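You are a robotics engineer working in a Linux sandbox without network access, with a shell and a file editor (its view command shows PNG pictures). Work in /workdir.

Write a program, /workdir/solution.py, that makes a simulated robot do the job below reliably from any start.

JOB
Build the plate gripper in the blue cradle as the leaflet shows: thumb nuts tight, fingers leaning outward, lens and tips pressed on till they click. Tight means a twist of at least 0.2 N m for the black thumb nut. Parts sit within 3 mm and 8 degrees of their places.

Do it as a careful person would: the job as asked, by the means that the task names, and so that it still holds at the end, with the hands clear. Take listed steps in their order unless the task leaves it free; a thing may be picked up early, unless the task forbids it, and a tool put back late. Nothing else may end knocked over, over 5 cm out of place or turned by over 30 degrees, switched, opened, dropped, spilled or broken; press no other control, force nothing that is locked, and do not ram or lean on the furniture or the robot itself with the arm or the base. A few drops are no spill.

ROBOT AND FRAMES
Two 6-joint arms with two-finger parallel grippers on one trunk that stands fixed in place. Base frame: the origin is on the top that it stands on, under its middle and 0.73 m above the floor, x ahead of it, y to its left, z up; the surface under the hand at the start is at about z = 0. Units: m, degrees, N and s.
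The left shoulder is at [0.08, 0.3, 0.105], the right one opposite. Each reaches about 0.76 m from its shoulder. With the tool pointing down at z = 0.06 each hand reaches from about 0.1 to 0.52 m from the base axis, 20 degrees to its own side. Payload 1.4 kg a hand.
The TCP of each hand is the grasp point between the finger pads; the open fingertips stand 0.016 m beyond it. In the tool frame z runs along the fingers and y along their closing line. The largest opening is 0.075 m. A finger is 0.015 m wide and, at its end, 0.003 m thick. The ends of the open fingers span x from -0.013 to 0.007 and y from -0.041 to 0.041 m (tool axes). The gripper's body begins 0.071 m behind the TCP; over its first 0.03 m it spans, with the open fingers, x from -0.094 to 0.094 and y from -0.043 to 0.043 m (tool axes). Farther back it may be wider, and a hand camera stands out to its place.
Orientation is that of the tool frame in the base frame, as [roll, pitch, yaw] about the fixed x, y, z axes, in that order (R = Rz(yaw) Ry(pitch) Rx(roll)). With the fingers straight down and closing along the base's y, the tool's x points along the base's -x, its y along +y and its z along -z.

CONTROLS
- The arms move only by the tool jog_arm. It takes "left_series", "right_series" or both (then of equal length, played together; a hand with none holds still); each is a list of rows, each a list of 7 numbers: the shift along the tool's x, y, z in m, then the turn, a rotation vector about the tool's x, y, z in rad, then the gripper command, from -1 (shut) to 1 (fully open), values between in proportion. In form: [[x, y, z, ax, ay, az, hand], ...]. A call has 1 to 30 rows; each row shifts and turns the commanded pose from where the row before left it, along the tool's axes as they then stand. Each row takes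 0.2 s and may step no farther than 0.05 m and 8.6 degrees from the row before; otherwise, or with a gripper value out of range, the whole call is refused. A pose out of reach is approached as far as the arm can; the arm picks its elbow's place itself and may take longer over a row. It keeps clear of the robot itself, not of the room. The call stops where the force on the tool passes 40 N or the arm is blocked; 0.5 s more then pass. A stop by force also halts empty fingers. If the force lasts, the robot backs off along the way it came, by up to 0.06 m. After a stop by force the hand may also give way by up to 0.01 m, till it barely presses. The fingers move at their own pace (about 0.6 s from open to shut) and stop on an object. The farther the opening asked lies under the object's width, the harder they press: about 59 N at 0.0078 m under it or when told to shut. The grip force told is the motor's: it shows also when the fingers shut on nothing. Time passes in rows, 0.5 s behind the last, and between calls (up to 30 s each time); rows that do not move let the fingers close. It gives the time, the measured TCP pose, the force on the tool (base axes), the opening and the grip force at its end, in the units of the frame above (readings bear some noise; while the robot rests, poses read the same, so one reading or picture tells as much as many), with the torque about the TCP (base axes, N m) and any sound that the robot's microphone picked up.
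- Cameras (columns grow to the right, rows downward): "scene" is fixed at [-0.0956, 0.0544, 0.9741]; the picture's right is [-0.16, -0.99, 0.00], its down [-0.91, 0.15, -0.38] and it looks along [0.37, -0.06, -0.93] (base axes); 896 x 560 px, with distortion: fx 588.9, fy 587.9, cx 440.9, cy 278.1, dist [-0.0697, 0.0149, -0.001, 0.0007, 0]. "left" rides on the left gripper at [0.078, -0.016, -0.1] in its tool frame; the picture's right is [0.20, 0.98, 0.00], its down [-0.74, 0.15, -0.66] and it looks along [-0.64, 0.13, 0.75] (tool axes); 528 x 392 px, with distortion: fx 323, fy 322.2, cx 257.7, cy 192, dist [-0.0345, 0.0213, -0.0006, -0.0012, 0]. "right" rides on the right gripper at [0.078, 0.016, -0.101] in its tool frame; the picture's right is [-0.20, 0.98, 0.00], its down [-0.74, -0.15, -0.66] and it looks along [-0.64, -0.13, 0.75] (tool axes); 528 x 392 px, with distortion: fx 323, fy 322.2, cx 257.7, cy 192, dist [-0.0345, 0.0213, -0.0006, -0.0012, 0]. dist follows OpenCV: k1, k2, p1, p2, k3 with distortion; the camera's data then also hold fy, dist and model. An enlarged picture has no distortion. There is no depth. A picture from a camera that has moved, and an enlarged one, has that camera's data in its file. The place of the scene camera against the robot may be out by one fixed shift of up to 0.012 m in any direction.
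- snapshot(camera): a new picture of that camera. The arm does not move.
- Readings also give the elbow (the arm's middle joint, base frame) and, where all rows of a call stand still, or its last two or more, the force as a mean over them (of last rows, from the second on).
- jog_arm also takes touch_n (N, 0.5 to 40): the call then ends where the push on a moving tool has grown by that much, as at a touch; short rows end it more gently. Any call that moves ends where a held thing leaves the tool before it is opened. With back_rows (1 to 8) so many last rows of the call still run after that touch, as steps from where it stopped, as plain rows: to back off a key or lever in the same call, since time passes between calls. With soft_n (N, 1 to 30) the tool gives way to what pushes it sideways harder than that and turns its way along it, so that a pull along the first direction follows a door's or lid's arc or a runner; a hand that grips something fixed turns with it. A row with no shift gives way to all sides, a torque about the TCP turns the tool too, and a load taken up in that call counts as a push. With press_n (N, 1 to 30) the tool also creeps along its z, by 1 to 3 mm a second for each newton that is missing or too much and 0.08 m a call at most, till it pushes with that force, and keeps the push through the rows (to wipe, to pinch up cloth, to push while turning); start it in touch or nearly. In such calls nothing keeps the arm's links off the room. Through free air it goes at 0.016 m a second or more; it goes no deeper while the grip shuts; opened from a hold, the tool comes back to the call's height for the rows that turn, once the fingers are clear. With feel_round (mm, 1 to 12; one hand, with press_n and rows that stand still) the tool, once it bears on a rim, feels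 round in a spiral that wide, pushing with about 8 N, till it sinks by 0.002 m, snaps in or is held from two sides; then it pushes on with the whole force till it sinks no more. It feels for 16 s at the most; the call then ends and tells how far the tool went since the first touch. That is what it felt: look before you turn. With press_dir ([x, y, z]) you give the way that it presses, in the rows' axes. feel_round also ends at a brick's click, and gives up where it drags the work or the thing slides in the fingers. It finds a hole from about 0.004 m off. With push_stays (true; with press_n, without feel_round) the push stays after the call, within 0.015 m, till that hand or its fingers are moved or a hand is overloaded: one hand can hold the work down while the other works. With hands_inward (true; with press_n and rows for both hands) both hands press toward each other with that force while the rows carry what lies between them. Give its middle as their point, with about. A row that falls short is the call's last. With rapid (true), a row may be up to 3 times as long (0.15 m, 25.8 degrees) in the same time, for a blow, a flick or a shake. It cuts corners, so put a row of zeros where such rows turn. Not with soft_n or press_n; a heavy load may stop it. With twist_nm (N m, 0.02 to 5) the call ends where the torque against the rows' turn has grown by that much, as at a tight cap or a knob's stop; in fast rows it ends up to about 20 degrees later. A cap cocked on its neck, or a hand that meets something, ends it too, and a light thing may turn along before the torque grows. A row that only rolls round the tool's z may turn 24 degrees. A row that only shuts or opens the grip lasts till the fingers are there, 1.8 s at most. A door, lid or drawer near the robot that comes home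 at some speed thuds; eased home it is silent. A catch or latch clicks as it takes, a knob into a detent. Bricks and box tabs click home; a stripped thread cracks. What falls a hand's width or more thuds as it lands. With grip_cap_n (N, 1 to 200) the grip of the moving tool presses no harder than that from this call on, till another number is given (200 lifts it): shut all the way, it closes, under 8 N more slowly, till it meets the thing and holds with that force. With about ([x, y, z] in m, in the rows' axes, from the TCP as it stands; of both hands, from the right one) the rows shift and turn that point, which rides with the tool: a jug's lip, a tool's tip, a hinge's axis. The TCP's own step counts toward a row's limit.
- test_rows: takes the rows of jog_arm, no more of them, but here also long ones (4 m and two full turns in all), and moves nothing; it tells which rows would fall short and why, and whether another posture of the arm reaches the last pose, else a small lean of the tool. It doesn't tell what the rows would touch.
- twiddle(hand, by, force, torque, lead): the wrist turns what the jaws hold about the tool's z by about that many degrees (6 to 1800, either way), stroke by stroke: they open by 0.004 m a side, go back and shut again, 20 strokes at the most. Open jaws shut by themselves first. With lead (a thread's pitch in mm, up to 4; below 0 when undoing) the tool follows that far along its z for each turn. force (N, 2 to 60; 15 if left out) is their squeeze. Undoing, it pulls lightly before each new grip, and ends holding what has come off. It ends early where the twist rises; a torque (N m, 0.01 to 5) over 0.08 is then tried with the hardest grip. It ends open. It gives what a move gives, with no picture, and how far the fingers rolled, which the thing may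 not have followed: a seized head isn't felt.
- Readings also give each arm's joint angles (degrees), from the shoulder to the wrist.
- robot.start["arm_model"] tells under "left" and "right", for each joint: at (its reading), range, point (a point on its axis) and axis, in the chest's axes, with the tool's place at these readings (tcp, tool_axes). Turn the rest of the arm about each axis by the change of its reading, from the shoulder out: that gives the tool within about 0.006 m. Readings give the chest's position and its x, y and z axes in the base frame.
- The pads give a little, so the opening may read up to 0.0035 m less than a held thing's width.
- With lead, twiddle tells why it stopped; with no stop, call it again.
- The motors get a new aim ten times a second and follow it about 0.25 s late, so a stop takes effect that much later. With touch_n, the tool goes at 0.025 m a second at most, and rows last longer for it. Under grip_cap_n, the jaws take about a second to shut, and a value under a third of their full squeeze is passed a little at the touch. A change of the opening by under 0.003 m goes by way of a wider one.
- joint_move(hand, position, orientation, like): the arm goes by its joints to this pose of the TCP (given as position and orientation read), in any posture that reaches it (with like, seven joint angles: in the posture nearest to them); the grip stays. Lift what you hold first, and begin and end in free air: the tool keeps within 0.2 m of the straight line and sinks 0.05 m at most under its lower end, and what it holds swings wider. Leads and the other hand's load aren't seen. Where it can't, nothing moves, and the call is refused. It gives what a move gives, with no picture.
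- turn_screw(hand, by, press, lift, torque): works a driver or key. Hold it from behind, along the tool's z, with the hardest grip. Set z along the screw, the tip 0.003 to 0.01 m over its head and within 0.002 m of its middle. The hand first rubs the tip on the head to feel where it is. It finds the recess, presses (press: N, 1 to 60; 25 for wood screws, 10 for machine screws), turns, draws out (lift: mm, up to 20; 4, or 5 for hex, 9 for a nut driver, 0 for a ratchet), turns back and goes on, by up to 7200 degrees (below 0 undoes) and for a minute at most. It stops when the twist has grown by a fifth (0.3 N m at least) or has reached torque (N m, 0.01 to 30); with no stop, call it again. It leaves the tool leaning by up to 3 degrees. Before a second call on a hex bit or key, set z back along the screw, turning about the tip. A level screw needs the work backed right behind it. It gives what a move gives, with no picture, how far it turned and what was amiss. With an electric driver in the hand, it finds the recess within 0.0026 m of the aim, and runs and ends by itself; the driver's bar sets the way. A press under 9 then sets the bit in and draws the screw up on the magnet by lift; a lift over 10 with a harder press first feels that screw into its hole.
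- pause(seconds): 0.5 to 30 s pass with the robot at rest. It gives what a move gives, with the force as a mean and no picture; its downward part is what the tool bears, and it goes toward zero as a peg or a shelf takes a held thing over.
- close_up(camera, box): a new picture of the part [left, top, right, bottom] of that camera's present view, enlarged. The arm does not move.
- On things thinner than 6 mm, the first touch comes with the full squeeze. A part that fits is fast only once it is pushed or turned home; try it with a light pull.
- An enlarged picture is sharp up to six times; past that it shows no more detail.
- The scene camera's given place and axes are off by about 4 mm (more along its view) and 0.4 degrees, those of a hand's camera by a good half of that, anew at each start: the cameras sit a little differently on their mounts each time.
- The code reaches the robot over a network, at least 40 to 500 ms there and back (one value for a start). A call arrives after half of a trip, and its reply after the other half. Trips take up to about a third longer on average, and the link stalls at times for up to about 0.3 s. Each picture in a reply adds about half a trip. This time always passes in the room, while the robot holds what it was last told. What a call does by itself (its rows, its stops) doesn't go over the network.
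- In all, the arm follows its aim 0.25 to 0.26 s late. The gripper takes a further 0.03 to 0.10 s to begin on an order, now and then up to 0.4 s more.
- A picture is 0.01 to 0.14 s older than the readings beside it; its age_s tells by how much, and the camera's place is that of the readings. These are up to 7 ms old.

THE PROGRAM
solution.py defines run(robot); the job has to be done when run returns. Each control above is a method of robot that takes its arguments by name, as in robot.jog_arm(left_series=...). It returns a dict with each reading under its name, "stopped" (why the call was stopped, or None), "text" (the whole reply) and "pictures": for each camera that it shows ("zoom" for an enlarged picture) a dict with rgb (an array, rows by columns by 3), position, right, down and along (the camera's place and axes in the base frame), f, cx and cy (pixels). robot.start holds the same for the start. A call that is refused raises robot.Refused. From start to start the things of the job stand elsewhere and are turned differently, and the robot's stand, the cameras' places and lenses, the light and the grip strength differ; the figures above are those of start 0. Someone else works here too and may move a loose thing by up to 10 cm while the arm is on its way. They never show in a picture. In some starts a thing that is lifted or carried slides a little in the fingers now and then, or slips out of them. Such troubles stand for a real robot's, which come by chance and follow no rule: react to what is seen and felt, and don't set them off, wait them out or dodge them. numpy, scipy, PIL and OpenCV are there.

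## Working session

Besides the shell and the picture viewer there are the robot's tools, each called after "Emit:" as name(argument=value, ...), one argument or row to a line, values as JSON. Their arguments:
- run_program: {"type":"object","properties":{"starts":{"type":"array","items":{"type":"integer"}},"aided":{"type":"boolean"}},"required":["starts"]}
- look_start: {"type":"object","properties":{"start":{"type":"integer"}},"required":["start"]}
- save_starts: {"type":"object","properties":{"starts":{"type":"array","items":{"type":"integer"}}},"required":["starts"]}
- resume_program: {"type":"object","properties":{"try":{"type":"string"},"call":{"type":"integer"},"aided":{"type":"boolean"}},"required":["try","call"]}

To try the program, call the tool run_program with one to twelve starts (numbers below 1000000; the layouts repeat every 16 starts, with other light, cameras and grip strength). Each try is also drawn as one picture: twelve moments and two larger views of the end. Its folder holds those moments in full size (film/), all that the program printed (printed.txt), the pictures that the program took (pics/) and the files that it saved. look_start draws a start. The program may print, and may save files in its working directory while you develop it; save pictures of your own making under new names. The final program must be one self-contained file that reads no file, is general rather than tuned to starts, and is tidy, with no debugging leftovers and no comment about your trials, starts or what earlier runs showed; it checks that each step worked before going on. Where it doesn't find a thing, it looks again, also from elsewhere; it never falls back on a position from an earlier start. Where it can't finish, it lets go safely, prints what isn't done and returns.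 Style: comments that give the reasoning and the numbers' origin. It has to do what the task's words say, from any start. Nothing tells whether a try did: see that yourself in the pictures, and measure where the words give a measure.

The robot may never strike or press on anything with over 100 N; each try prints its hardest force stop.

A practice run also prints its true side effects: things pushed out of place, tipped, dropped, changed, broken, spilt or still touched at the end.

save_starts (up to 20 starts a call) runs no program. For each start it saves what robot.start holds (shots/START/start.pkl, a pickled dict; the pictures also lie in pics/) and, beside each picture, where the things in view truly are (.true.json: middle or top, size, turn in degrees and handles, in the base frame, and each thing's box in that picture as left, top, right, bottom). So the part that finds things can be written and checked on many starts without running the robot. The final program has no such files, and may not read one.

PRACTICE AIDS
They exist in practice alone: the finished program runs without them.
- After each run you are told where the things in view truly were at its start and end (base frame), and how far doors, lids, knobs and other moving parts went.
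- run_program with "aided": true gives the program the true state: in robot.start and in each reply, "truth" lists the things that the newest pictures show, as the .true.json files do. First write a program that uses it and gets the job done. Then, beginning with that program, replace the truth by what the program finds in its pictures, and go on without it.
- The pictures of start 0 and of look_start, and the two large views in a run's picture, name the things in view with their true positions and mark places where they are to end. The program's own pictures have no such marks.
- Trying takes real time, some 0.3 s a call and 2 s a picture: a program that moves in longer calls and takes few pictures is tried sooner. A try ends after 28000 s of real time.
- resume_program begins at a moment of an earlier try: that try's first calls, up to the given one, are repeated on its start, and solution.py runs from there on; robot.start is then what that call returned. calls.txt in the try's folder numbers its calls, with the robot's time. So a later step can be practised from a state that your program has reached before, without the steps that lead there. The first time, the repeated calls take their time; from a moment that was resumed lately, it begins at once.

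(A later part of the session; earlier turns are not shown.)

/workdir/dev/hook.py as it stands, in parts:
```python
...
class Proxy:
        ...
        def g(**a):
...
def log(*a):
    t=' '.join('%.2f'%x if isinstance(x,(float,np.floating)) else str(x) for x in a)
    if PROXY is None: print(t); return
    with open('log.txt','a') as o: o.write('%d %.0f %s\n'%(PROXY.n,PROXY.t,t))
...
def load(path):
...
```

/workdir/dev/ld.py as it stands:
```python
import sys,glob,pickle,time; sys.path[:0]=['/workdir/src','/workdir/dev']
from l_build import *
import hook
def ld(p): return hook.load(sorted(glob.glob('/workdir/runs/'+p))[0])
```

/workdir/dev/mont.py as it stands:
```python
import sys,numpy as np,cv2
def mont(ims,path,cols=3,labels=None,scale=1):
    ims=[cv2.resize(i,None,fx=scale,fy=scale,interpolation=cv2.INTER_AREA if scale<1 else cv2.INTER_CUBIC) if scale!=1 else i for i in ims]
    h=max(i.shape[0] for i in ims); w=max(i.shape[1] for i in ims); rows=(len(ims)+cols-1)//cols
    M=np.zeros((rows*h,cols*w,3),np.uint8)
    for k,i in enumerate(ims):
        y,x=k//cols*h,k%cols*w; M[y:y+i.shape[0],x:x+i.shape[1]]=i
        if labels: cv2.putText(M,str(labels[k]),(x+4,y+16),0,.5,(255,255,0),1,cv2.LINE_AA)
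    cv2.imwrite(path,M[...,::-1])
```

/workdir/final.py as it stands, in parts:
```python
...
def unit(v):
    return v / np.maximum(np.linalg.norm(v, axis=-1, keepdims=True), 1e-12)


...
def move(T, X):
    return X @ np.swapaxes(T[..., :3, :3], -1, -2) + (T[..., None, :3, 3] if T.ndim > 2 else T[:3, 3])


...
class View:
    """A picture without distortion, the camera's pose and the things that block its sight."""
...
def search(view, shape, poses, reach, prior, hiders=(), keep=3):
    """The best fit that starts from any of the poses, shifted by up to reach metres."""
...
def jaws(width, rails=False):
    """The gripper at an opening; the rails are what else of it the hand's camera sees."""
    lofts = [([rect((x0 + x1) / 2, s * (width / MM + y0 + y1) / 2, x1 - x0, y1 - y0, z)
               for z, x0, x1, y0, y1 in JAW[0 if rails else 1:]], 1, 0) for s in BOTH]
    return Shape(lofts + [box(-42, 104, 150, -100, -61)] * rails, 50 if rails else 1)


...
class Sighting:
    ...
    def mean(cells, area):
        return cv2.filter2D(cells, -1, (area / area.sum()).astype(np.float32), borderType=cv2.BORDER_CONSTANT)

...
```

```bash
cd /workdir; cat src/c_vision.py | sed -n 1,195p
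```

```text
from b_shape import *  # build: skip


# ----------------------------------------------------------------------------
# Seeing: a shape is laid over a picture and moved till its edges lie on the
# picture's edges. Logarithms of the colours make that independent of the light.
# ----------------------------------------------------------------------------

OPPONENT = np.array([[.33, .8, -.45], [.34, -.8, -.45], [.33, 0, .9]], np.float32)


class View:
    """A picture without distortion, the camera's pose and the things that block its sight."""

    def __init__(self, picture, camera, hiders=()):
        self.rgb, self.f = picture["rgb"], picture["f"]
        self.c = np.array([picture["cx"], picture["cy"]], float)
        self.cache = {}
        self.place(camera, hiders)

    def place(self, camera, hiders):
        self.camera, self.hiders = camera, list(hiders)
        self.eye, self.to_camera = camera[:3, 3], inv(camera)

    def px(self, X):
        X = move(self.to_camera, X)
        return X[..., :2] / np.maximum(X[..., 2:], 1e-3) * self.f + self.c

    def ray(self, u):
        d = (np.asarray(u, float) - self.c) / self.f
        return np.concatenate([d, np.ones_like(d[..., :1])], -1) @ self.camera[:3, :3].T

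    def ground(self, u, z=0.0):
        d = self.ray(u)
        return self.eye + d * (z - self.eye[2]) / np.minimum(d[..., 2:], -1e-3)

    def shows(self, X, hiders=()):
        u = self.px(X)
        ok = ((u > 2) & (u < np.array(self.rgb.shape[1::-1]) - 3)).all(1)
        for shape, T in self.hiders + list(hiders):
            i, back = np.flatnonzero(ok), inv(T)
            ok[i] = ~shape.hides(move(back, X[i]), move(back, self.eye))
        return ok

    def mask(self, things, grow=0):
        """The pixels that the (shape, pose) pairs cover."""
        mask = np.zeros(self.rgb.shape[:2], np.uint8)
        for shape, T in things:
            for solid in shape.solids:
                X = move(T, solid)
                ahead = move(self.to_camera, X)[:, 2] > .005
                if ahead.sum() > 2:
                    u = np.round(self.px(X[ahead])).clip(-2e4, 2e4).astype(np.int32)
                    cv2.fillConvexPoly(mask, cv2.convexHull(u), 1)
        change = cv2.dilate if grow > 0 else cv2.erode
        return change(mask, np.ones((2 * abs(grow) + 1,) * 2, np.uint8)) > 0

    def gradient(self, blur):
        if blur not in self.cache:
            F = cv2.GaussianBlur(np.log(self.rgb.astype(np.float32) + 25) @ OPPONENT, (0, 0), blur)
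            k = np.sqrt(blur * blur + .6) * 2.5 / 8  # a sharp step then reads as its height
            self.cache[blur] = [cv2.Sobel(F, cv2.CV_32F, a, 1 - a, scale=k) for a in (1, 0)]
        return self.cache[blur]

    def forget(self):
        """Free the memory of all but the masks."""
        self.cache = {key: value for key, value in self.cache.items() if key in ("colours", "room")}

    def peaks(self, u, n, reach, blur):
        """Offsets and strengths (0 to 1) of the edges along the normals n through the pixels u."""
        k = np.arange(-reach - 1, reach + 2)
        where = (u[:, None] + k[None, :, None] * n[:, None]).astype(np.float32)
        gx, gy = (cv2.remap(g, where, None, cv2.INTER_LINEAR) for g in self.gradient(blur))
        nx, ny = n.astype(np.float32).T[:, :, None, None]
        across, along = ((gx * nx + gy * ny) ** 2).sum(2), ((gx * ny - gy * nx) ** 2).sum(2)
        g = np.sqrt(across)
        left, mid, right = g[:, :-2], g[:, 1:-1], g[:, 2:]
        top = (mid >= left) & (mid > right)
        offset = k[1:-1] + np.where(top, .5 * (left - right) / np.minimum(left - 2 * mid + right, -1e-9), 0)
        aligned = (across / (across + along + 1e-9))[:, 1:-1] ** 6
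        return offset, top * mid * mid / (mid * mid + .06 ** 2) * aligned  # 6 % contrast counts half

    def responses(self, step):
        """Blurred edge strength for eight directions, on a grid of so many pixels."""
        if ("responses", step) not in self.cache:
            gx, gy = self.gradient(1.3)
            xx, xy, yy = (gx * gx).sum(2), (gx * gy).sum(2), (gy * gy).sum(2)
            maps = []
            for a in np.arange(8) * np.pi / 8:
                p = (xx * np.cos(a) ** 2 + xy * np.sin(2 * a) + yy * np.sin(a) ** 2).astype(np.float32)
                p = cv2.dilate(p / (p + .08 ** 2) * (p / (xx + yy + 1e-9)) ** 3, np.ones((3, 3)))
                maps.append(cv2.GaussianBlur(p, (0, 0), .6 * step)[::step, ::step])
            self.cache["responses", step] = np.array(maps)
        return self.cache["responses", step]


class Edges:
    """The edge points of a shape that a view shows, and how they move with the shape."""

    def __init__(self, view, shape, T, hiders=()):
        eye = move(inv(T), view.eye)
        i, outline = shape.visible(eye)
        X = move(T, shape.points(eye, i))
        ok = view.shows(X, hiders)
        self.seen = shape.share[i[ok]].sum() / max(shape.share[i].sum(), 1e-9)
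        self.i, self.outline, self.X = i[ok], outline[ok], X[ok]
        Y = move(view.to_camera, self.X)
        D = shape.D[self.i] @ (view.to_camera @ T)[:3, :3].T
        t = D[:, :2] - Y[:, :2] / Y[:, 2:] * D[:, 2:]
        self.weight = np.minimum(np.linalg.norm(t, axis=1) * shape.share[self.i], 1.3)
        self.u, self.n = view.px(self.X), unit(t)[:, ::-1] * [-1, 1]
        g = np.c_[self.n, -(self.n * Y[:, :2]).sum(1) / Y[:, 2]] * view.f / Y[:, 2:]
        self.g = g @ view.camera[:3, :3].T  # pixels across the edge for each metre of shift

    def jacobian(self, origin):
        return np.c_[self.g, np.cross(self.X - origin, self.g)]


def loose(xy, z, tilt, yaw):
    """Information matrix of a pose that is known within so many mm and degrees."""
    return np.diag(1 / np.array([xy * MM, xy * MM, z * MM, tilt * DEG, tilt * DEG, yaw * DEG]) ** 2)


def fit(views, body, T, prior, widths=(5, 3, 2, 1.3, .9), hiders=(), anchor=None):
    """Pose, score (share of edges found, 0 to 1) and information matrix of the best fit.

    The body is a shape, or a list of shapes with their poses in it. Each edge
    point is drawn to the picture's edges within a width that shrinks from round
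    to round; the prior holds the pose near the anchor.
    """
    anchor = T if anchor is None else anchor
    members = body if isinstance(body, list) else [(body, np.eye(4))]
    for width in widths:
        origin, sets, placed = T[:3, 3], [], [(shape, T @ offset) for shape, offset in members]
        for view, member in itertools.product(views, placed):
            e = Edges(view, *member, list(hiders) + [m for m in placed if m is not member])
            if len(e.i):
                found = view.peaks(e.u, e.n, int(2.5 * width + 2), .7 if width < 2.5 else 1.3)
                sets.append((e.jacobian(origin), e.weight, *found))
        if sum(len(s[0]) for s in sets) < 8:
            return T, 0.0, np.zeros((6, 6))
        J, weight, offset, strength = map(np.concatenate, zip(*sets))
        away, x = gap(anchor, T), np.zeros(6)
        for _ in range(6):
            pull = strength * np.exp(-.5 * ((offset - (J @ x)[:, None]) / width) ** 2)
            total = pull.sum(1)
            w = total / (total + .15) * weight * .25 / width ** 2  # neighbours err alike: four count as one
            H = (J.T * w) @ J
            x = np.linalg.solve(H + prior, J.T @ (w * (pull * offset).sum(1) / (total + 1e-9)) - prior @ away)
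        T = nudge(T, origin, x)
    hit = (strength * np.exp(-.5 * (offset - (J @ x)[:, None]) ** 2)).max(1)
    return T, hit @ weight / weight.sum(), H


def slide(view, shape, T, reach, hiders=(), step=3):
    """Best shift of a shape across the picture within reach pixels: the shift and its score."""
    e = Edges(view, shape, T, hiders)
    if len(e.i) < 8:
        return np.zeros(2), 0.0
    maps, r = view.responses(step), int(reach // step) + 1
    padded = view.cache.get(("padded", step, r))
    if padded is None:
        padded = view.cache["padded", step, r] = np.pad(maps, ((0, 0), (r, r + 1), (r, r + 1)))
    windows = np.lib.stride_tricks.sliding_window_view(padded, (2 * r + 1,) * 2, (1, 2))
    direction = np.round(np.arctan2(e.n[:, 1], e.n[:, 0]) / np.pi * 8).astype(int) % 8
    x, y = np.round(e.u / step).astype(int).T
    weight = (e.weight * (1 + e.outline)).astype(np.float32)
    score = np.tensordot(weight / weight.sum(), windows[direction, y, x], 1)
    y, x = np.unravel_index(score.argmax(), score.shape)
    return step * np.array([x - r, y - r]), float(score.max())


def slid(view, shape, T, shift):
    """The pose moved by that shift in the picture: level, unless the line of sight is within some 15 degrees of level."""
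    centre = move(T, shape.centre)
    ray = unit(view.ray(view.px(centre) + shift))
    weighted = ray * [1, 1, 600 * ray[2] ** 2]
    return shifted(T, view.eye + ray * ((centre - view.eye) @ weighted) / (ray @ weighted) - centre)


def span(view, shape, T):
    """The shape's size in the picture, in pixels."""
    return 2 * shape.radius * view.f / np.linalg.norm(move(T, shape.centre) - view.eye)


def search(view, shape, poses, reach, prior, hiders=(), keep=3):
    """The best fit that starts from any of the poses, shifted by up to reach metres."""
    size = span(view, shape, poses[0])
    step = int(np.clip(min(size, size * .045 / shape.radius) / 36, 2, 7))
    pixels = size * reach / (2 * shape.radius)
    trials = [(*slide(view, shape, T, pixels, hiders, step), T) for T in poses]
    trials.sort(key=lambda trial: -trial[1])
    widths = [w for w in (8, 5, 3, 2, 1.3, .9) if w < 1.7 * step]
    fits = [fit([view], shape, slid(view, shape, T, shift), prior, widths, hiders) for shift, _, T in trials[:keep]]
    return max(fits, key=lambda f: f[1])
```

```bash
cd /workdir/dev; python ov.py 045_start42 369-394 3; cat ov.py; cat q31.py | head -40
```

```text
import sys,glob,cv2,os
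from mont import mont
run=glob.glob('/workdir/runs/%s*'%sys.argv[1])[0]; sel=sys.argv[2].split(',')
fs=sorted(glob.glob(run+'/ov/*.jpg')); b=os.path.basename
def ok(f):
    n=int(b(f)[:3]); return any((int(s.split('-')[0])<=n<=int(s.split('-')[-1])) if s[0].isdigit() else s in b(f) for s in sel)
fs=[f for f in fs if ok(f)]; k=len(fs); cols=int(sys.argv[3]) if len(sys.argv)>3 else 2 if k<=4 else 3 if k<=9 else 4
mont([cv2.imread(f)[...,::-1] for f in fs],'/workdir/pics/m0.png',cols,[b(f) for f in fs],scale=min(1,2/cols))
from ld import *
import re,os
DR=float(os.environ['DR'])
def view_of(f):
    d=pickle.load(open(f,'rb'))
    v=View(dict(rgb=cv2.imdecode(d['png'],1),f=d['f'],cx=d['c'][0],cy=d['c'][1]),d['camera'],[(jaws(round(d['width'],4),rails=True),d['tool'])])
    v.tool=d['tool']; return v,d
def pairs(pat):
    for run in sorted(glob.glob('/workdir/runs/'+pat)):
        fs=sorted(glob.glob(run+'/vw/*')); hand=None
        for f in fs:
            if f.endswith('hand.pkl'): hand=f; k=0
            elif f.endswith('align.pkl') and hand:
                k+=1
                if k<=2: yield hand,f
def old(view,shape,H,s0):
    tool=view.tool; before=tool@H
    T,score,_=fit([view],shape,before,loose(.4,.4,.7,1)); first=(six(gap(before,T)),score); second=False
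    if score<.85*s0 or np.abs(move(T,shape.corners)-move(before,shape.corners)).max()>.8*MM:
        second=True
        for down,swing in itertools.product((0,.002,.005),(0,-5,5,-12,12)):
            start=shifted(tool@pose(spin(1,swing*DEG))@H,-down*EZ)
            other,better,_=fit([view],shape,start,loose(2,3,5,3),(8,5,3,2,1.3,.9))
            if better>score+.03: T,score=other,better
    return six(gap(before,T)),score,second,first
def new(view,shape,H,s0):
    tool=view.tool; before=tool@H
    A=np.eye(6); A[:3,3:]=np.cross(np.eye(3),before[:3,3]-move(tool,.009*EZ))
    T,score,_=fit([view],shape,before,A.T@loose(DR,.4,.7,1)@A); first=(six(gap(before,T)),score); second=False
    if score<.85*s0 or np.abs(move(T,shape.corners)-move(before,shape.corners)).max()>.8*MM:
        second=True
        for down,swing in itertools.product((0,.002,.005),(0,-5,5,-12,12)):
            start=nudge(before,move(tool,.009*EZ),np.r_[-down*EZ,swing*DEG*tool[:3,1]])
            other,better,_=fit([view],shape,start,A.T@loose(DR,3,5,3)@A,(8,5,3,2,1.3,.9))
            if better>score+.03: T,score=other,better
    return six(gap(before,T)),score,second,first
def one(p):
    hand,f=p
    v0,d0=view_of(hand); name,T0=d0['things'][0]; shape=KINDS[name].shape; H=inv(d0['tool'])@T0
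    s0=fit([v0],shape,T0,loose(.01,.01,.01,.01),(.9,))[1]
```

View /workdir/pics/m0.png

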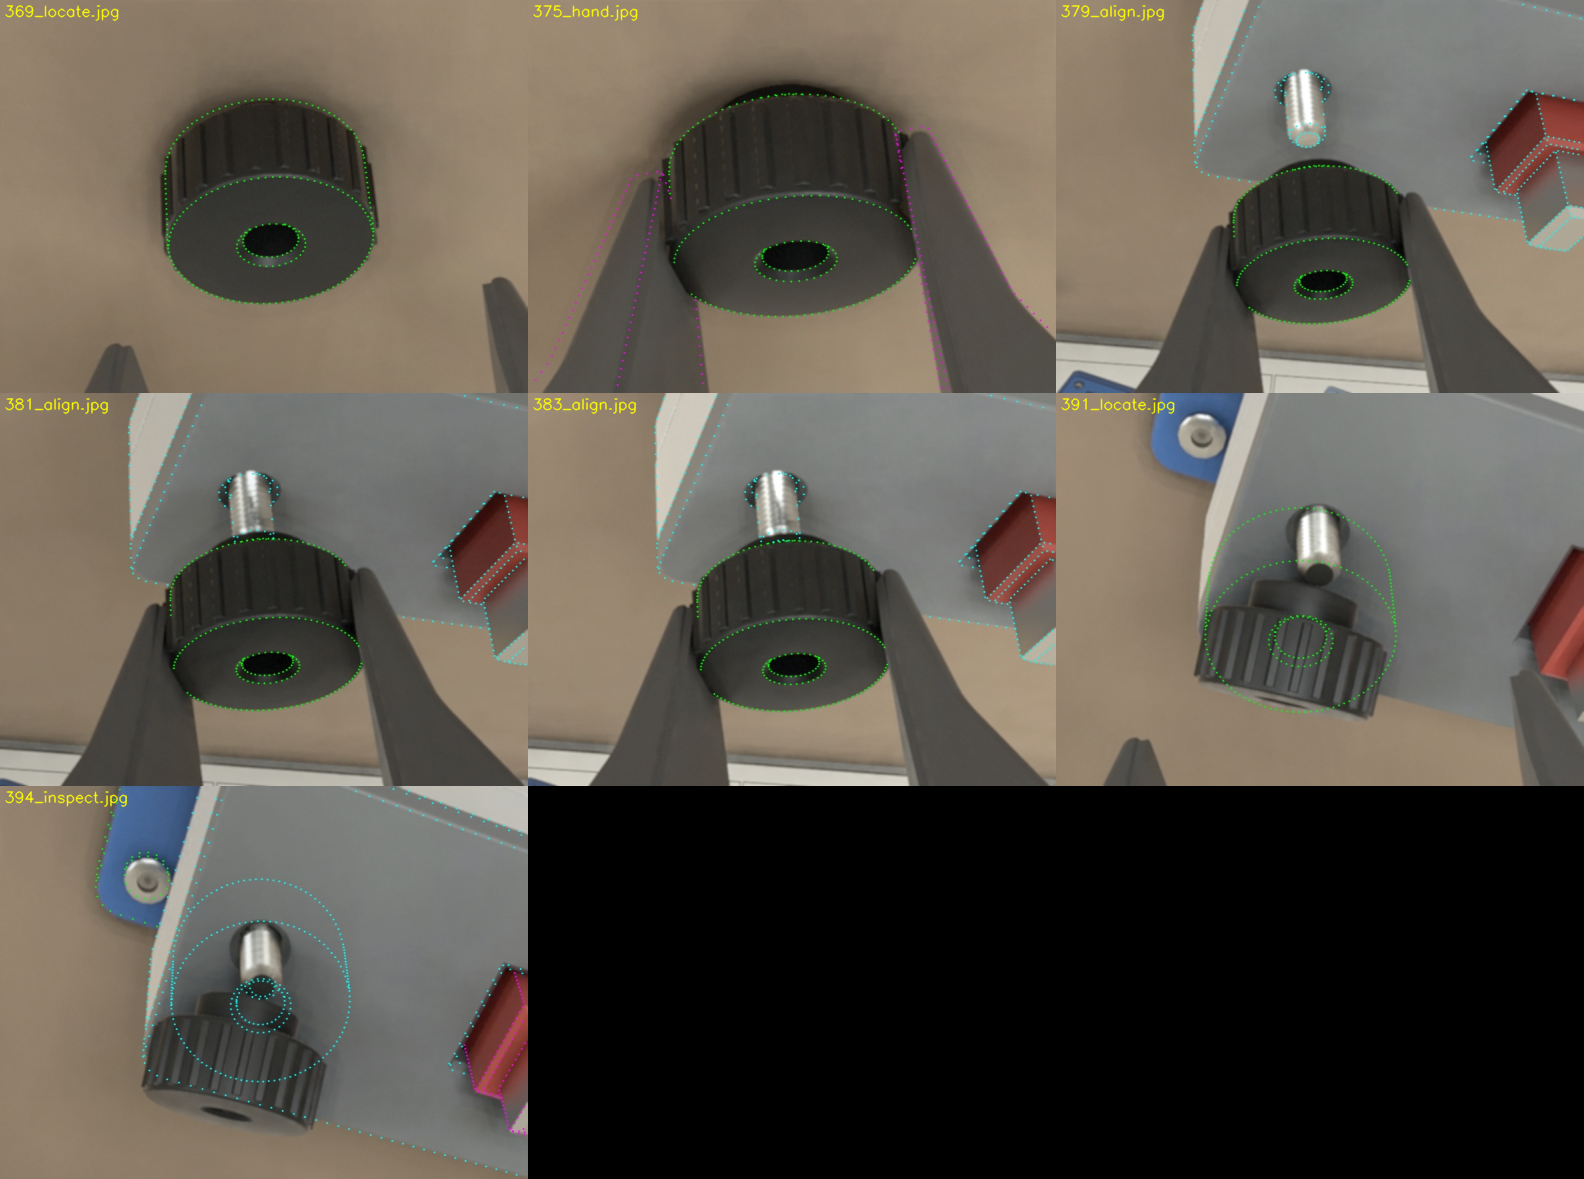

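```bash
cd /workdir/dev; cat > q40.py <<'E'
from ld import *
import re,os
def view_of(f):
    d=pickle.load(open(f,'rb'))
    v=View(dict(rgb=cv2.imdecode(d['png'],1),f=d['f'],cx=d['c'][0],cy=d['c'][1]),d['camera'],[(jaws(round(d['width'],4),rails=True),d['tool'])])
    v.tool=d['tool']; return v,d
if __name__=='__main__':
  for run in sorted(glob.glob('/workdir/runs/04[15]*')+glob.glob('/workdir/runs/032*')):
    if not os.path.exists(run+'/log.txt'): continue
    L=[l.split() for l in open(run+'/log.txt')]
    kind=None; rec=None
    for l,w in zip(open(run+'/log.txt'),L):
        if len(w)<3: continue
        vec=lambda: np.array([float(x) for x in re.search(r'\[(.*?)\]',l).group(1).split()])
        if w[2]=='plan':
            kind=w[3]; rec=None
            if kind=='nut': rec=[run.split('/')[-1],re.search(r'\((-?\d+)',l).group(1)]
        elif rec is not None:
            if w[2]=='locate': rec.append('locz %.1f'%vec()[2])
            elif w[2]=='in':
                f=glob.glob(run+'/vw/%03d_hand.pkl'%int(w[0]))
                if f:
                    v,d=view_of(f[0]); T=d['things'][0][1]; s=unit((T[:3,3]-v.eye)*[1,1,0]); g=vec()
                    rec.append('away %.1f side %.1f z %.1f |'%(g[:3]@s,np.cross(s,g[:3])[2],g[2]))
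                    H=inv(d['tool'])@T; rec.append('%s |'%(move(H,np.array([0,0,.009]))*1e3).round(1))
            elif w[2] in('dipped','coned','pushed'): g=vec(); rec.append('%s %.1f (%.1f)'%(w[2][0],g[2],np.hypot(*g[:2])))
            elif w[2]=='RIM': rec.append('RIM')
            elif w[2]=='stroke': print(*rec); rec=None
E
python q40.py
```

```text
032_start11 0 locz -0.5 away 0.2 side -0.2 z 0.4 | [-1.3 -0.1 11.5] | d 6.5 (1.8)
032_start11 0 locz -0.7 away 1.3 side -0.1 z -0.5 | [-0.5  0.1 11.4] | d 8.5 (0.5) c 4.4 (2.6)
032_start12 0 locz 1.0 away 0.5 side -0.3 z -0.0 | [-0.6 -0.2 11.9] | d 7.6 (0.6) c 6.3 (1.0)
032_start12 0 locz -0.1 away -0.2 side -0.1 z 0.6 | [ 0.2 -0.1 10.3] | d 11.1 (0.2) d 7.5 (0.4) c 4.7 (3.2)
032_start13 0 locz -0.7 away 0.6 side 0.4 z -0.4 | [-1.7  0.2 11.2] | d 7.8 (0.2) c 4.5 (1.1)
032_start13 0 locz 0.9 away 0.6 side -0.8 z -0.6 | [ 0.5 -0.6 12.9] | d 12.1 (1.5) d 5.5 (1.0)
032_start14 0 locz -1.0 away -0.4 side -0.0 z 0.3 | [-0.6  0.  11.1] | d 8.6 (0.5) c 4.8 (0.3)
032_start14 0 locz 0.6 away -0.4 side 0.0 z 0.3 | [ 3.1  0.1 11.9] | d 7.3 (0.3)
032_start15 0 locz -0.3 away 0.0 side -0.7 z 0.1 | [-0.3 -0.7 11.7] | d 8.3 (0.7) c 5.4 (1.3)
032_start15 0 locz 0.2 away 0.4 side 0.2 z -0.2 | [-0.   0.1 11.6] | d 6.0 (0.4)
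032_start16 0 locz -0.8 away -0.4 side 0.7 z 0.3 | [ 0.3  0.6 11.1] | d 6.8 (0.3)
032_start16 0 locz -0.9 away 1.0 side 0.6 z -0.2 | [-1.   0.4 11.5] | d 7.3 (0.9)
032_start17 0 locz -0.9 away 0.8 side -0.4 z -0.3 | [-1.6 -0.3 12.2] | d 8.1 (0.4) c 4.5 (2.1)
032_start17 0 locz 1.3 away 0.9 side -0.5 z -0.8 | [ 0.4 -0.5 13.7] | d 11.3 (0.2) d 9.1 (0.4) c 5.9 (0.8)
032_start19 0 locz 0.1 away 0.7 side -0.1 z -0.2 | [-0.1 -0.3 11.8] | d 7.7 (0.5) c 5.1 (2.9)
032_start19 0 locz 0.6 away 0.2 side -0.2 z -0.0 | [-0.2 -0.3 12.2] | d 9.2 (0.8) c 5.4 (0.3)
032_start21 0 locz -1.2 away 0.7 side 0.6 z 0.2 | [-0.2  0.5 11.4] | d 7.5 (0.3) c 4.7 (0.6)
032_start21 0 locz -0.9 away 1.1 side 0.4 z 0.2 | [-0.7  0.3 11.2] | d 7.4 (0.6) c 4.5 (2.7)
032_start4 0 locz 0.3 away 0.4 side -0.2 z -0.5 | [ 0.3 -0.1 12.1] | d 8.0 (0.4) c 4.8 (1.2)
032_start4 0 locz -1.2 away 1.6 side -0.3 z 0.4 | [-0.3  0.1 12.3] | d 7.5 (0.7) c 5.3 (3.5)
041_start28 0 locz -0.1 away 0.0 side -0.3 z -0.4 | [-0.7 -0.2 11.8] | d 7.4 (0.9) c 6.0 (0.9)
041_start28 0 locz 0.4 away 0.9 side 0.3 z -0.2 | [-1.3  0.2 12.1] | d 9.5 (0.5) c 4.9 (2.9)
041_start30 0 locz -0.4 away -0.5 side 0.3 z 0.8 | [-0.   0.4 11.4] | d 7.7 (0.4) c 4.5 (0.8)
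041_start30 0 locz 1.2 away 1.1 side 0.5 z 0.5 | [ 2.3  0.4 12.3] | d 7.3 (1.0)
041_start31 0 locz -0.7 away 2.0 side 0.4 z -0.3 | [-1.   0.6 12.9] | d 8.3 (0.4) c 4.9 (1.9)
041_start31 0 locz -0.6 away -0.7 side 0.0 z -0.1 | [ 0.3  0.  11.9] | d 7.6 (0.8) c 5.2 (0.8)
041_start32 0 locz -0.4 away 0.0 side 0.7 z 0.6 | [ 1.3  0.6 10.8] | d 7.6 (0.5) c 6.2 (0.4)
041_start32 0 locz -1.0 away -0.4 side 0.5 z 0.5 | [ 0.2  0.5 10.9] | d 6.9 (0.5)
041_start33 0 locz -1.8 away 0.2 side 0.1 z -0.0 | [ 1.1  0.2 12.2] | d 11.0 (0.3) d 4.5 (1.4)
041_start33 0 locz 1.4 away 0.7 side 0.1 z -0.5 | [ 0.4  0.1 13. ] | d 11.2 (1.5) d 6.4 (1.8)
041_start34 0 locz -0.4 away 0.6 side -0.7 z 0.3 | [ 0.2 -0.4 10.8] | d 8.7 (0.2) c 4.2 (1.3)
041_start34 0 locz 1.3 away 0.1 side -0.9 z -0.3 | [-0.6 -0.9 12.2] | d 12.9 (0.2) d 7.9 (0.5) c 4.9 (2.8)
041_start35 0 locz 0.6 away 0.4 side -0.5 z -0.1 | [ 1.4 -0.6 13.3] | d 6.5 (0.5)
041_start35 0 locz -0.6 away 1.0 side -0.4 z 0.1 | [-0.4 -0.8 12.1] | d 7.1 (0.4)
041_start37 0 locz 0.1 away 1.1 side 0.3 z -0.6 | [-1.7  0.1 13. ] | d 7.4 (0.7) c 4.4 (2.2)
041_start37 0 locz 0.1 away -0.2 side 0.1 z -0.6 | [-0.5  0.1 12.7] | d 7.2 (0.5)
041_start38 0 locz -0.7 away 0.2 side -0.0 z -0.2 | [-0.8  0.  12. ] | d 7.6 (1.1) c 5.4 (2.5)
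041_start38 0 locz -0.7 away 1.5 side 0.2 z 0.2 | [-0.7 -0.  12.6] | d 6.7 (0.4)
041_start39 0 locz 0.5 away 0.7 side -0.1 z 0.1 | [-0.1  0.  11.7] | d 7.6 (0.2) c 5.6 (1.5)
041_start39 0 locz 1.4 away -0.2 side -0.4 z -0.4 | [ 1.8 -0.3 11.5] | d 14.1 (0.7) d 9.3 (0.2) c 6.7 (1.1)
045_start141 8 locz -0.8 away 0.3 side 0.5 z -0.2 | [-0.1  0.4 11.2] | d 7.1 (0.4)
045_start141 16 locz -0.1 away 0.2 side -0.2 z -0.2 | [ 0.6 -0.1 12.2] | d 12.3 (0.4) d 6.5 (0.5)
045_start157 8 locz -0.7 away -0.4 side 0.1 z -0.3 | [ 0.3  0.2 12.5] | d 7.3 (0.2)
045_start157 16 locz 0.5 away 1.0 side 0.1 z -0.5 | [-1.4  0.1 12.7] | d 11.4 (0.4) d 9.5 (0.5) c 5.2 (1.6)
045_start173 8 locz -0.7 away -1.0 side -0.0 z -0.1 | [ 0.6  0.1 12.2] | d 8.4 (0.7) c 6.0 (0.8)
045_start173 16 locz -0.3 away 0.7 side 0.2 z -0.2 | [ 0.3  0.3 13.3] | d 11.9 (1.6) d 9.2 (1.7) c 7.9 (1.0) p 5.9 (1.6)
045_start40 8 locz -0.3 away 0.5 side -0.1 z -0.1 | [ 1.  -0.2 12.5] | d 8.7 (0.8) c 5.1 (1.9)
045_start40 8 locz -0.2 away 0.6 side -0.3 z -0.4 | [-1.  -0.4 11.2] | d 8.4 (1.0) c 5.1 (1.4)
045_start41 16 locz 0.2 away 1.0 side -0.3 z -0.6 | [-1.3 -0.2 12.3] | d 11.8 (1.0) d 9.2 (0.9) c 5.7 (1.0)
045_start41 8 locz -1.2 away 0.3 side -0.1 z 0.2 | [-0.7 -0.1 11.5] | d 9.7 (0.6) c 6.1 (1.2)
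045_start42 8 locz -0.0 away 1.2 side 0.3 z -0.7 | [-1.7  0.1 12.5] | d 7.6 (0.6) c 4.8 (2.1)
045_start42 24 locz 1.2 away 2.8 side 0.3 z -0.7 | [-0.8 -0.1 14.2] | d 7.4 (0.4) c 7.4 (3.5)
045_start43 8 locz -0.1 away 0.3 side 0.0 z -0.1 | [-0.4  0.  12. ] | d 7.0 (1.2)
045_start43 8 locz 0.4 away 1.3 side 0.1 z -0.4 | [-2.8  0.2 12. ] | d 7.3 (0.1)
045_start44 8 locz 1.1 away -0.5 side -0.5 z -0.4 | [-0.1 -0.6 11.6] | d 7.2 (0.5)
045_start44 8 locz 0.4 away 0.7 side 0.7 z -0.6 | [-0.1  0.7 11.5] | d 5.4 (1.6)
045_start46 8 locz 0.2 away 0.7 side 0.1 z 0.8 | [-1.1  0.1 10.5] | d 7.8 (0.0) c 5.9 (1.6)
045_start46 24 locz 1.5 away -0.5 side 0.1 z -0.1 | [ 1.9  0.1 11.4] | d 12.1 (0.6) d 10.6 (0.6) d 9.2 (0.2) c 8.3 (1.3) RIM d 10.3 (0.8) c 8.3 (3.0) RIM d 12.6 (0.3) d 11.8 (2.1) d 12.7 (2.3) c 12.2 (1.5) RIM d 6.6 (0.9)
045_start47 8 locz -0.0 away 0.9 side 0.3 z 0.5 | [ 0.   0.3 11.1] | d 7.0 (0.4)
045_start47 16 locz -1.6 away -0.8 side 0.7 z 0.4 | [ 0.5  0.5 11.8] | d 13.4 (2.0) d 6.8 (1.7)
045_start48 8 locz 0.7 away -0.2 side -0.2 z -0.6 | [-0.3 -0.2 11.2] | d 7.8 (0.2) c 5.1 (0.3)
045_start48 8 locz -0.4 away -0.2 side 0.1 z 0.4 | [-0.1  0.1 11.2] | d 6.5 (0.3)
045_start49 8 locz -2.2 away -0.6 side -0.5 z 0.7 | [-1.  -0.7 10.3] | d 9.0 (0.3) c 6.1 (1.1)
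045_start49 16 locz 0.5 away 0.6 side -0.6 z -0.6 | [ 0.3 -0.6 11.8] | d 6.0 (0.2)
```

```bash
cd /workdir/runs; for f in $(grep -l RIM 0[2-4]*/log.txt); do echo "== $f"; grep -E "RIM|dipped|coned|pushed|sided|plan|TROUB" $f | grep -v "^.* pressed" | awk '/plan/{buf=$0; n=0; next} {buf=buf"\n"$0} /RIM/{n=1} {if(n) {print buf; buf=""}}' | grep -v '^$' | cut -c1-110; done | head -120
```

```text
== 030_start2/log.txt
65 195 plan motor left (0, 8, 0) True 0.13 42.00 35.00
96 257   dipped [-0.06  0.4  12.12  0.68  1.16 -0.59] [ 0.5  1.3 -2.1] False
98 265   coned [ 0.64  1.86 12.37  0.28  0.23 -0.6 ] [-1.3 -0.3 -0.2] False
100 271   pushed [-0.05  0.55 12.07 -0.1  -0.41  0.51] [-1.08  1.38  0.69] False
102 276   pushed [ 0.78  0.93 11.72 -0.22 -0.39  0.53] [-0.8  2.2  0.6] False
102 276 RIM motor 11.72
124 311   dipped [ 0.2   0.46 11.7   1.96  0.6  -0.33] [-0.3 -0.1 -1.2] False
126 318   coned [ 0.01 -1.55  2.14  0.25  0.57 -0.38] [-1.3  1.9 -2.7] False
128 324   pushed [ 0.99 -1.51 -0.46 -0.53  0.16  0.45] [-0.9   1.15 -1.47] False
== 030_start3/log.txt
171 407 plan slider right (0, 40, 180) True 3.65 30.00 23.00
204 467   dipped [ 1.04  0.83  7.32  2.49 -1.42  0.25] [-2.4 -1.  -0.5] False
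205 469   dipped [ 1.02  0.66  7.21  2.42 -1.35  0.21] [-2.  -2.3 -0.1] False
206 470   dipped [ 2.06  0.37  7.36  2.25 -1.53  0.22] [-0.9 -0.9 -0.5] False
206 470 RIM slider 7.36
213 480   dipped [-1.19 -1.65  6.74 -3.33  3.84 -0.33] [ 0.1 -1.   0.4] False
215 484   sided [-0.13  0.22  3.02 -3.05  3.5   0.04] [-0.5 -0.3 -0.2] False
217 489   pushed [0.43 0.38 0.86 0.   0.04 0.15] [-0.48 -0.81 -0.41] False
219 495   pushed [-0.05  0.89  0.89 -0.01  0.04  0.27] [0.5 0.4 0.1] False
== 030_start8/log.txt
93 244 plan housing right (0, 8, 0) True 0.09 66.00 59.00
126 305   dipped [ 0.26  0.45  3.77  0.21  0.43 -0.24] [-0.3 -0.2 -2.5] False
128 310   pushed [ 0.68  0.59  1.71  0.37 -0.12  0.17] [ 0.5   0.08 -1.01] False
130 316   pushed [ 0.25  1.04  1.52  0.45 -0.04  0.27] [ 1.  -0.8 -0.3] False
130 316 RIM housing 1.52
146 341   dipped [0.41 0.18 4.99 0.2  0.36 0.34] [-0.8 -1.4 -3.4] False
148 348   coned [ 0.84 -0.36  1.36  0.11  0.14  0.1 ] [-0.3  0.2 -2.4] False
150 354   pushed [ 1.01 -0.12  1.29  0.32 -0.35  0.08] [ 0.27 -0.25 -1.47] False
152 359   pushed [ 0.85 -0.35  1.31  0.24 -0.29  0.07] [-0.4  0.5 -1.1] False
== 030_start9/log.txt
186 400 plan slider right (1, 8, 270) True 0.23 28.00 21.00
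202 432   dipped [ 1.83  0.48  7.97 -0.99 -3.91 -0.61] [-0.2  0.3  0.1] False
203 434   dipped [ 1.92  0.6   8.05 -0.97 -3.93 -0.65] [-1.6  0.1  1.9] False
204 435   dipped [ 2.    0.74  7.99 -0.96 -3.94 -0.71] [-0.5 -0.7  1.9] False
204 435 RIM slider 7.99
212 445   dipped [-1.64 -0.18  7.45 -0.79  4.43 -0.47] [ 0.1 -0.5 -0.2] False
213 446   dipped [-1.58 -0.12  7.44 -0.78  4.42 -0.46] [-1.3 -1.6 -0.3] False
214 448   dipped [-1.53 -0.05  7.45 -0.78  4.42 -0.47] [-1.6 -2.3 -0.3] False
214 448 RIM slider 7.45
223 459   dipped [ 1.56  0.43  8.29 -1.04 -3.63 -0.17] [-2.  -1.6  0.6] False
224 461   dipped [ 1.58  0.47  8.4  -1.02 -3.64 -0.19] [-0.7 -0.9  2.6] False
225 462   dipped [ 1.63  0.52  8.29 -1.02 -3.64 -0.18] [-0.4 -0.2  4.5] False
225 462 RIM slider 8.29
233 472   dipped [-1.32  0.22  7.3  -0.62  4.59  0.12] [0.1 0.8 1. ] False
234 474   dipped [-1.25  0.31  7.42 -0.59  4.56  0.11] [-1.2 -2.2  1.1] False
235 475   dipped [-1.17  0.72  7.6  -0.56  4.63  0.15] [-0.8 -0.8  1.3] False
235 475 RIM slider 7.60
236 477 TROUBLE the jaw slider does not go into its place
== 040_start20/log.txt
89 324 plan motor left (0, 19, 28, 0, 0, 0) True 0.35 42.00 35.00
105 358   dipped [-0.32  0.45 17.4   0.7  -0.05  1.03] [-0.9  2.2 -2.7] False
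106 360   dipped [-0.39  1.21 12.86  1.42  0.13  0.95] [-0.1  2.3 -1.4] False
108 367   coned [-0.11  0.38 13.13  0.13  0.42 -0.49] [-0.6  2.2  0.1] False
108 367 RIM motor 13.13
114 375   dipped [ 0.06  0.7  13.74  0.52  0.43 -0.36] [ 0.5  1.6 -1.3] False
116 382   coned [-0.02 -1.34  1.56  0.59  0.1  -0.11] [-1.2  1.9 -0.8] False
118 388   pushed [-0.53 -1.7   1.17 -0.28 -0.09  0.4 ] [-0.04  0.76  0.25] False
120 394   pushed [-0.2  -1.39  1.27 -0.27  0.1   0.44] [ 0.4  1.4 -0.4] False
== 045_start40/log.txt
180 395 plan slider right (32, 9, 9.5, 14, 270) True 2.32 28.00 21.00
213 450   dipped [ 0.93  3.05  7.89  2.9  -1.75  0.44] [ 0.1 -0.2  0.9] False
215 453   sided [-0.36 -0.45  7.59  3.15 -3.31 -0.04] [0.9 0.  1.8] False
217 460   coned [ 3.2   6.54  9.    1.53 -0.78 -0.04] [ 0.9 -0.3  1.1] False
217 460 RIM slider 9.00
228 473   dipped [-1.64 -1.43  3.6  -3.21  4.85 -0.43] [ 1.2 -0.5 -0.8] False
230 478   pushed [-0.37 -1.51  1.05  0.37  0.02  0.11] [0.44 0.57 1.28] False
232 483   pushed [-0.52 -1.05  1.01  0.25 -0.25 -0.16] [-0.6  0.3  1.4] False
== 045_start46/log.txt
381 826 plan nut left (24, 0, 5, 25, 0) True 1.21 39.00 32.00
421 893   dipped [ 0.12 -0.55 12.14  1.42 -0.31  0.77] [-0.4  1.9 -0.2] False
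422 894   dipped [ 0.22 -0.56 10.55  1.51 -0.28  0.86] [-0.6  1.2 -0.1] False
423 896   dipped [ 0.04 -0.17  9.17  1.92 -0.08  0.88] [-1.1  3.  -0.8] False
425 903   coned [-1.12 -0.68  8.34 -0.09 -0.13 -1.19] [-0.3  2.6 -0.4] False
425 903 RIM nut 8.34
438 920   dipped [-0.63  0.48 10.3   0.97  0.58 -0.64] [-1.6  2.3 -0.9] False
440 927   coned [-2.69  1.28  8.34  0.25  0.25 -1.24] [-0.9  2.4 -1.3] False
440 927 RIM nut 8.34
455 946   dipped [ 0.14 -0.23 12.59  0.31 -0.12 -1.24] [-0.4  1.4  0.7] False
456 947   dipped [ 0.99 -1.87 11.76  0.31 -0.11 -1.19] [0.1 0.8 1.3] False
457 949   dipped [ 1.13 -2.02 12.7   0.19 -0.18 -1.13] [-0.8  1.6  1. ] False
459 956   coned [-0.18 -1.5  12.22 -0.63 -0.33 -1.12] [-2.2  3.7 -1.8] False
459 956 RIM nut 12.22
467 966   dipped [-0.8   0.48  6.6   1.41  1.4   0.51] [0.  1.4 0.2] False
```

```bash
cd /workdir/dev; cat > q41.py <<'E'
import re,glob,os,numpy as np,collections
R=collections.defaultdict(list)
for run in sorted(glob.glob('/workdir/runs/04[15]*')+glob.glob('/workdir/runs/032*')):
    if not os.path.exists(run+'/log.txt'): continue
    kind=None; rec=[]
    for l in open(run+'/log.txt'):
        w=l.split()
        if len(w)<3: continue
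        vec=lambda: np.array([float(x) for x in re.search(r'\[(.*?)\]',l).group(1).split()])
        if w[2]=='plan':
            if rec: R[kind].append(rec)
            kind=w[3]; rec=[]
        elif w[2] in('dipped','coned','pushed','sided'): rec.append((w[2][0],vec()[2]))
        elif w[2]=='snap': rec.append(('S',vec()[2]))
    if rec: R[kind].append(rec)
for k,rs in R.items():
    print(k)
    last=[[x for x in r if x[0]!='S'][-1] for r in rs]
    for t in 'dcp':
        v=np.array([h for a,h in last if a==t])
        if len(v): print('   last',t,len(v),np.sort(v).round(1) if k in('lens','tip','nut') else (v.mean().round(2),v.std().round(2),v.min(),v.max()))
    v=np.array([r[-1][1] for r in rs if r[-1][0]=='S'])
    if len(v): print('   snapped',len(v),v.mean().round(2),v.std().round(2),v.min(),v.max())
E
python q41.py
```

```text
motor
   last c 8 (np.float64(0.18), np.float64(0.36), np.float64(-0.34), np.float64(0.71))
   last p 24 (np.float64(-0.34), np.float64(0.32), np.float64(-0.94), np.float64(0.63))
housing
   last c 11 (np.float64(0.44), np.float64(0.2), np.float64(0.09), np.float64(0.72))
   last p 21 (np.float64(0.8), np.float64(0.39), np.float64(0.07), np.float64(1.51))
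disc
   last c 20 (np.float64(-0.23), np.float64(0.29), np.float64(-0.62), np.float64(0.39))
   last p 12 (np.float64(-0.15), np.float64(0.43), np.float64(-0.92), np.float64(0.75))
slider
   last p 61 (np.float64(0.11), np.float64(0.38), np.float64(-0.99), np.float64(1.01))
cover
   last p 32 (np.float64(-0.12), np.float64(0.49), np.float64(-1.16), np.float64(0.68))
nut
   last d 26 [4.6 5.4 5.5 6.  6.  6.4 6.5 6.5 6.5 6.5 6.6 6.7 6.8 6.8 6.9 7.  7.  7.1
 7.1 7.2 7.2 7.3 7.3 7.3 7.3 7.3]
   last c 37 [4.2 4.4 4.4 4.5 4.5 4.5 4.5 4.7 4.7 4.8 4.8 4.8 4.9 4.9 4.9 5.1 5.1 5.1
 5.1 5.2 5.2 5.3 5.4 5.4 5.4 5.6 5.7 5.9 5.9 6.  6.  6.1 6.1 6.2 6.3 6.7
 7.4]
   last p 1 [5.9]
lens
   last d 9 [0.5 2.4 2.5 3.3 3.7 4.  4.1 4.2 4.3]
   last c 21 [-1.  -0.8 -0.7 -0.7 -0.7 -0.6 -0.3 -0.3 -0.2 -0.2 -0.   0.   0.   0.3
  0.4  0.4  0.6  0.6  0.6  0.8  1.1]
   snapped 16 -0.56 0.51 -1.54 0.54
finger
   last c 15 (np.float64(-0.83), np.float64(0.62), np.float64(-2.06), np.float64(0.1))
   last p 45 (np.float64(-1.11), np.float64(0.71), np.float64(-2.69), np.float64(1.06))
tip
   last c 19 [2.4 3.6 3.7 3.8 4.  4.1 4.2 4.2 4.2 4.2 4.3 4.3 4.3 4.4 4.7 4.7 4.7 4.7
 4.8]
   last p 40 [2.3 2.6 2.6 2.8 2.8 2.9 2.9 3.  3.  3.  3.  3.1 3.1 3.1 3.2 3.2 3.3 3.3
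 3.4 3.4 3.4 3.4 3.4 3.5 3.5 3.5 3.6 3.6 3.7 3.7 3.8 3.9 4.  4.2 4.4 4.5
 4.5 4.5 4.6 4.6]
   snapped 59 -0.69 0.69 -2.33 1.05
```

```bash
cd /workdir/dev; cat > q42.py <<'E'
import re,glob,os,numpy as np,collections
for run in sorted(glob.glob('/workdir/runs/04[5]*')):
    if not os.path.exists(run+'/log.txt'): continue
    tot=[];z=[]
    for l in open(run+'/log.txt'):
        w=l.split()
        if len(w)<3: continue
        if w[2]=='plan':
            if tot: print(run[-12:],len(tot),round(sum(tot)/360,2),'first',tot[0],'z',z[0],z[-2:], 'dz',dz)
            tot=[];z=[];dz=[]
        elif w[2]=='stroke': tot.append(float(w[3])); z.append(float(w[4]))
        elif w[2]=='locate' and tot: dz.append([float(x) for x in re.search(r'\[(.*?)\]',l).group(1).split()][2])
E
python q42.py | cut -c1-130
```

```text
045_start141 13 6.17 first 108.89 z 78.61 [72.84, 72.75] dz [-0.05, -0.02, 0.03, 0.04, 0.0, 0.04, 0.09, -0.05, -0.08, 0.05, -0.05,
045_start141 13 6.08 first 54.1 z 79.64 [73.85, 73.71] dz [-0.04, -0.07, 0.0, 0.0, -0.01, -0.01, -0.06, 0.05, -0.0, 0.07, -0.11, -
045_start157 13 6.16 first 108.02 z 78.88 [73.12, 73.02] dz [-0.04, 0.05, -0.05, -0.06, -0.01, -0.07, -0.02, -0.16, -0.08, -0.02, 
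045_start157 13 6.07 first 54.04 z 78.66 [72.88, 72.74] dz [-0.1, -0.03, -0.02, 0.01, 0.03, -0.03, 0.02, -0.01, -0.0, -0.03, 0.02,
045_start173 12 6.06 first 108.11 z 78.26 [73.04, 72.49] dz [-0.12, 0.04, -0.08, 0.06, -0.06, -0.01, -0.04, -0.08, -0.04, -0.12, -
045_start173 13 6.09 first 60.55 z 79.89 [74.12, 73.97] dz [-0.07, -0.02, -0.08, -0.0, -0.01, -0.07, -0.01, -0.07, -0.08, -0.08, -
/045_start40 12 6.06 first 114.65 z 78.13 [72.9, 72.4] dz [-0.04, 0.02, -0.11, -0.03, 0.0, -0.01, -0.05, 0.01, -0.04, -0.09, 0.01]
/045_start40 13 6.06 first 101.08 z 79.17 [73.43, 73.39] dz [-0.13, -0.0, 0.1, 0.08, 0.07, 0.06, -0.01, 0.1, 0.08, 0.05, 0.05, 0.0
/045_start41 13 6.06 first 60.83 z 80.04 [74.29, 74.15] dz [-0.18, -0.1, -0.08, -0.09, -0.02, -0.06, -0.03, -0.13, -0.05, -0.13, -
/045_start41 13 6.08 first 108.33 z 78.47 [72.7, 72.69] dz [-0.07, -0.05, 0.03, 0.0, -0.03, -0.0, 0.04, 0.01, -0.07, -0.06, -0.03,
/045_start42 12 6.05 first 108.21 z 78.97 [73.74, 73.22] dz [-0.21, -0.2, -0.16, -0.12, -0.13, -0.12, -0.08, -0.1, -0.14, -0.07, -
/045_start42 1 0.3 first 108.09 z 77.86 [77.86] dz [-0.01]
/045_start43 13 6.18 first 114.65 z 78.22 [72.44, 72.4] dz [-0.21, -0.1, -0.11, -0.16, -0.0, -0.09, -0.09, 0.01, -0.12, -0.12, 0.0
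/045_start43 13 6.17 first 121.46 z 78.92 [73.12, 73.09] dz [-0.01, -0.12, -0.03, -0.08, -0.08, -0.16, -0.15, -0.09, 0.0, -0.05, -
/045_start44 13 6.17 first 107.45 z 78.74 [72.99, 72.88] dz [-0.02, -0.05, -0.05, -0.0, -0.06, -0.09, -0.07, -0.08, -0.06, -0.08, 
/045_start44 12 6.08 first 114.72 z 78.37 [73.13, 72.6] dz [0.01, -0.13, -0.06, -0.09, -0.04, -0.13, -0.19, -0.06, -0.19, -0.07, -
/045_start46 12 6.08 first 108.26 z 78.45 [73.23, 72.68] dz [-0.12, -0.17, -0.14, -0.03, 0.03, -0.14, 0.09, -0.04, -0.03, -0.09, -
/045_start46 13 6.07 first 67.08 z 77.0 [72.4, 72.4] dz [0.21, 0.11, 0.22, 0.23, 0.22, 0.2, 0.27, 0.27, 0.2, 0.28, 0.18, 0.05]
/045_start47 12 6.09 first 115.47 z 79.01 [73.78, 73.24] dz [-0.02, -0.06, -0.02, 0.01, -0.08, -0.09, -0.05, 0.03, -0.02, -0.01, -
/045_start47 13 6.09 first 73.68 z 79.45 [73.67, 73.57] dz [-0.14, -0.13, -0.13, -0.18, -0.08, -0.18, -0.14, -0.13, -0.14, -0.1, -
/045_start48 13 6.06 first 80.69 z 79.53 [73.88, 73.7] dz [-0.04, -0.16, -0.05, -0.18, -0.12, -0.12, -0.18, -0.08, -0.05, -0.16, -
/045_start48 13 6.12 first 107.87 z 79.39 [73.61, 73.57] dz [-0.15, -0.03, -0.13, -0.05, -0.06, -0.1, -0.04, -0.04, -0.13, -0.1, -
/045_start49 13 6.09 first 108.04 z 78.01 [72.4, 72.4] dz [-0.07, 0.04, -0.05, 0.04, 0.06, -0.01, -0.05, 0.01, 0.12, 0.12, -0.0, -
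/045_start49 13 6.07 first 46.97 z 79.13 [73.34, 73.19] dz [-0.07, -0.12, -0.12, -0.17, -0.02, -0.08, -0.18, -0.05, -0.11, -0.09, 
```

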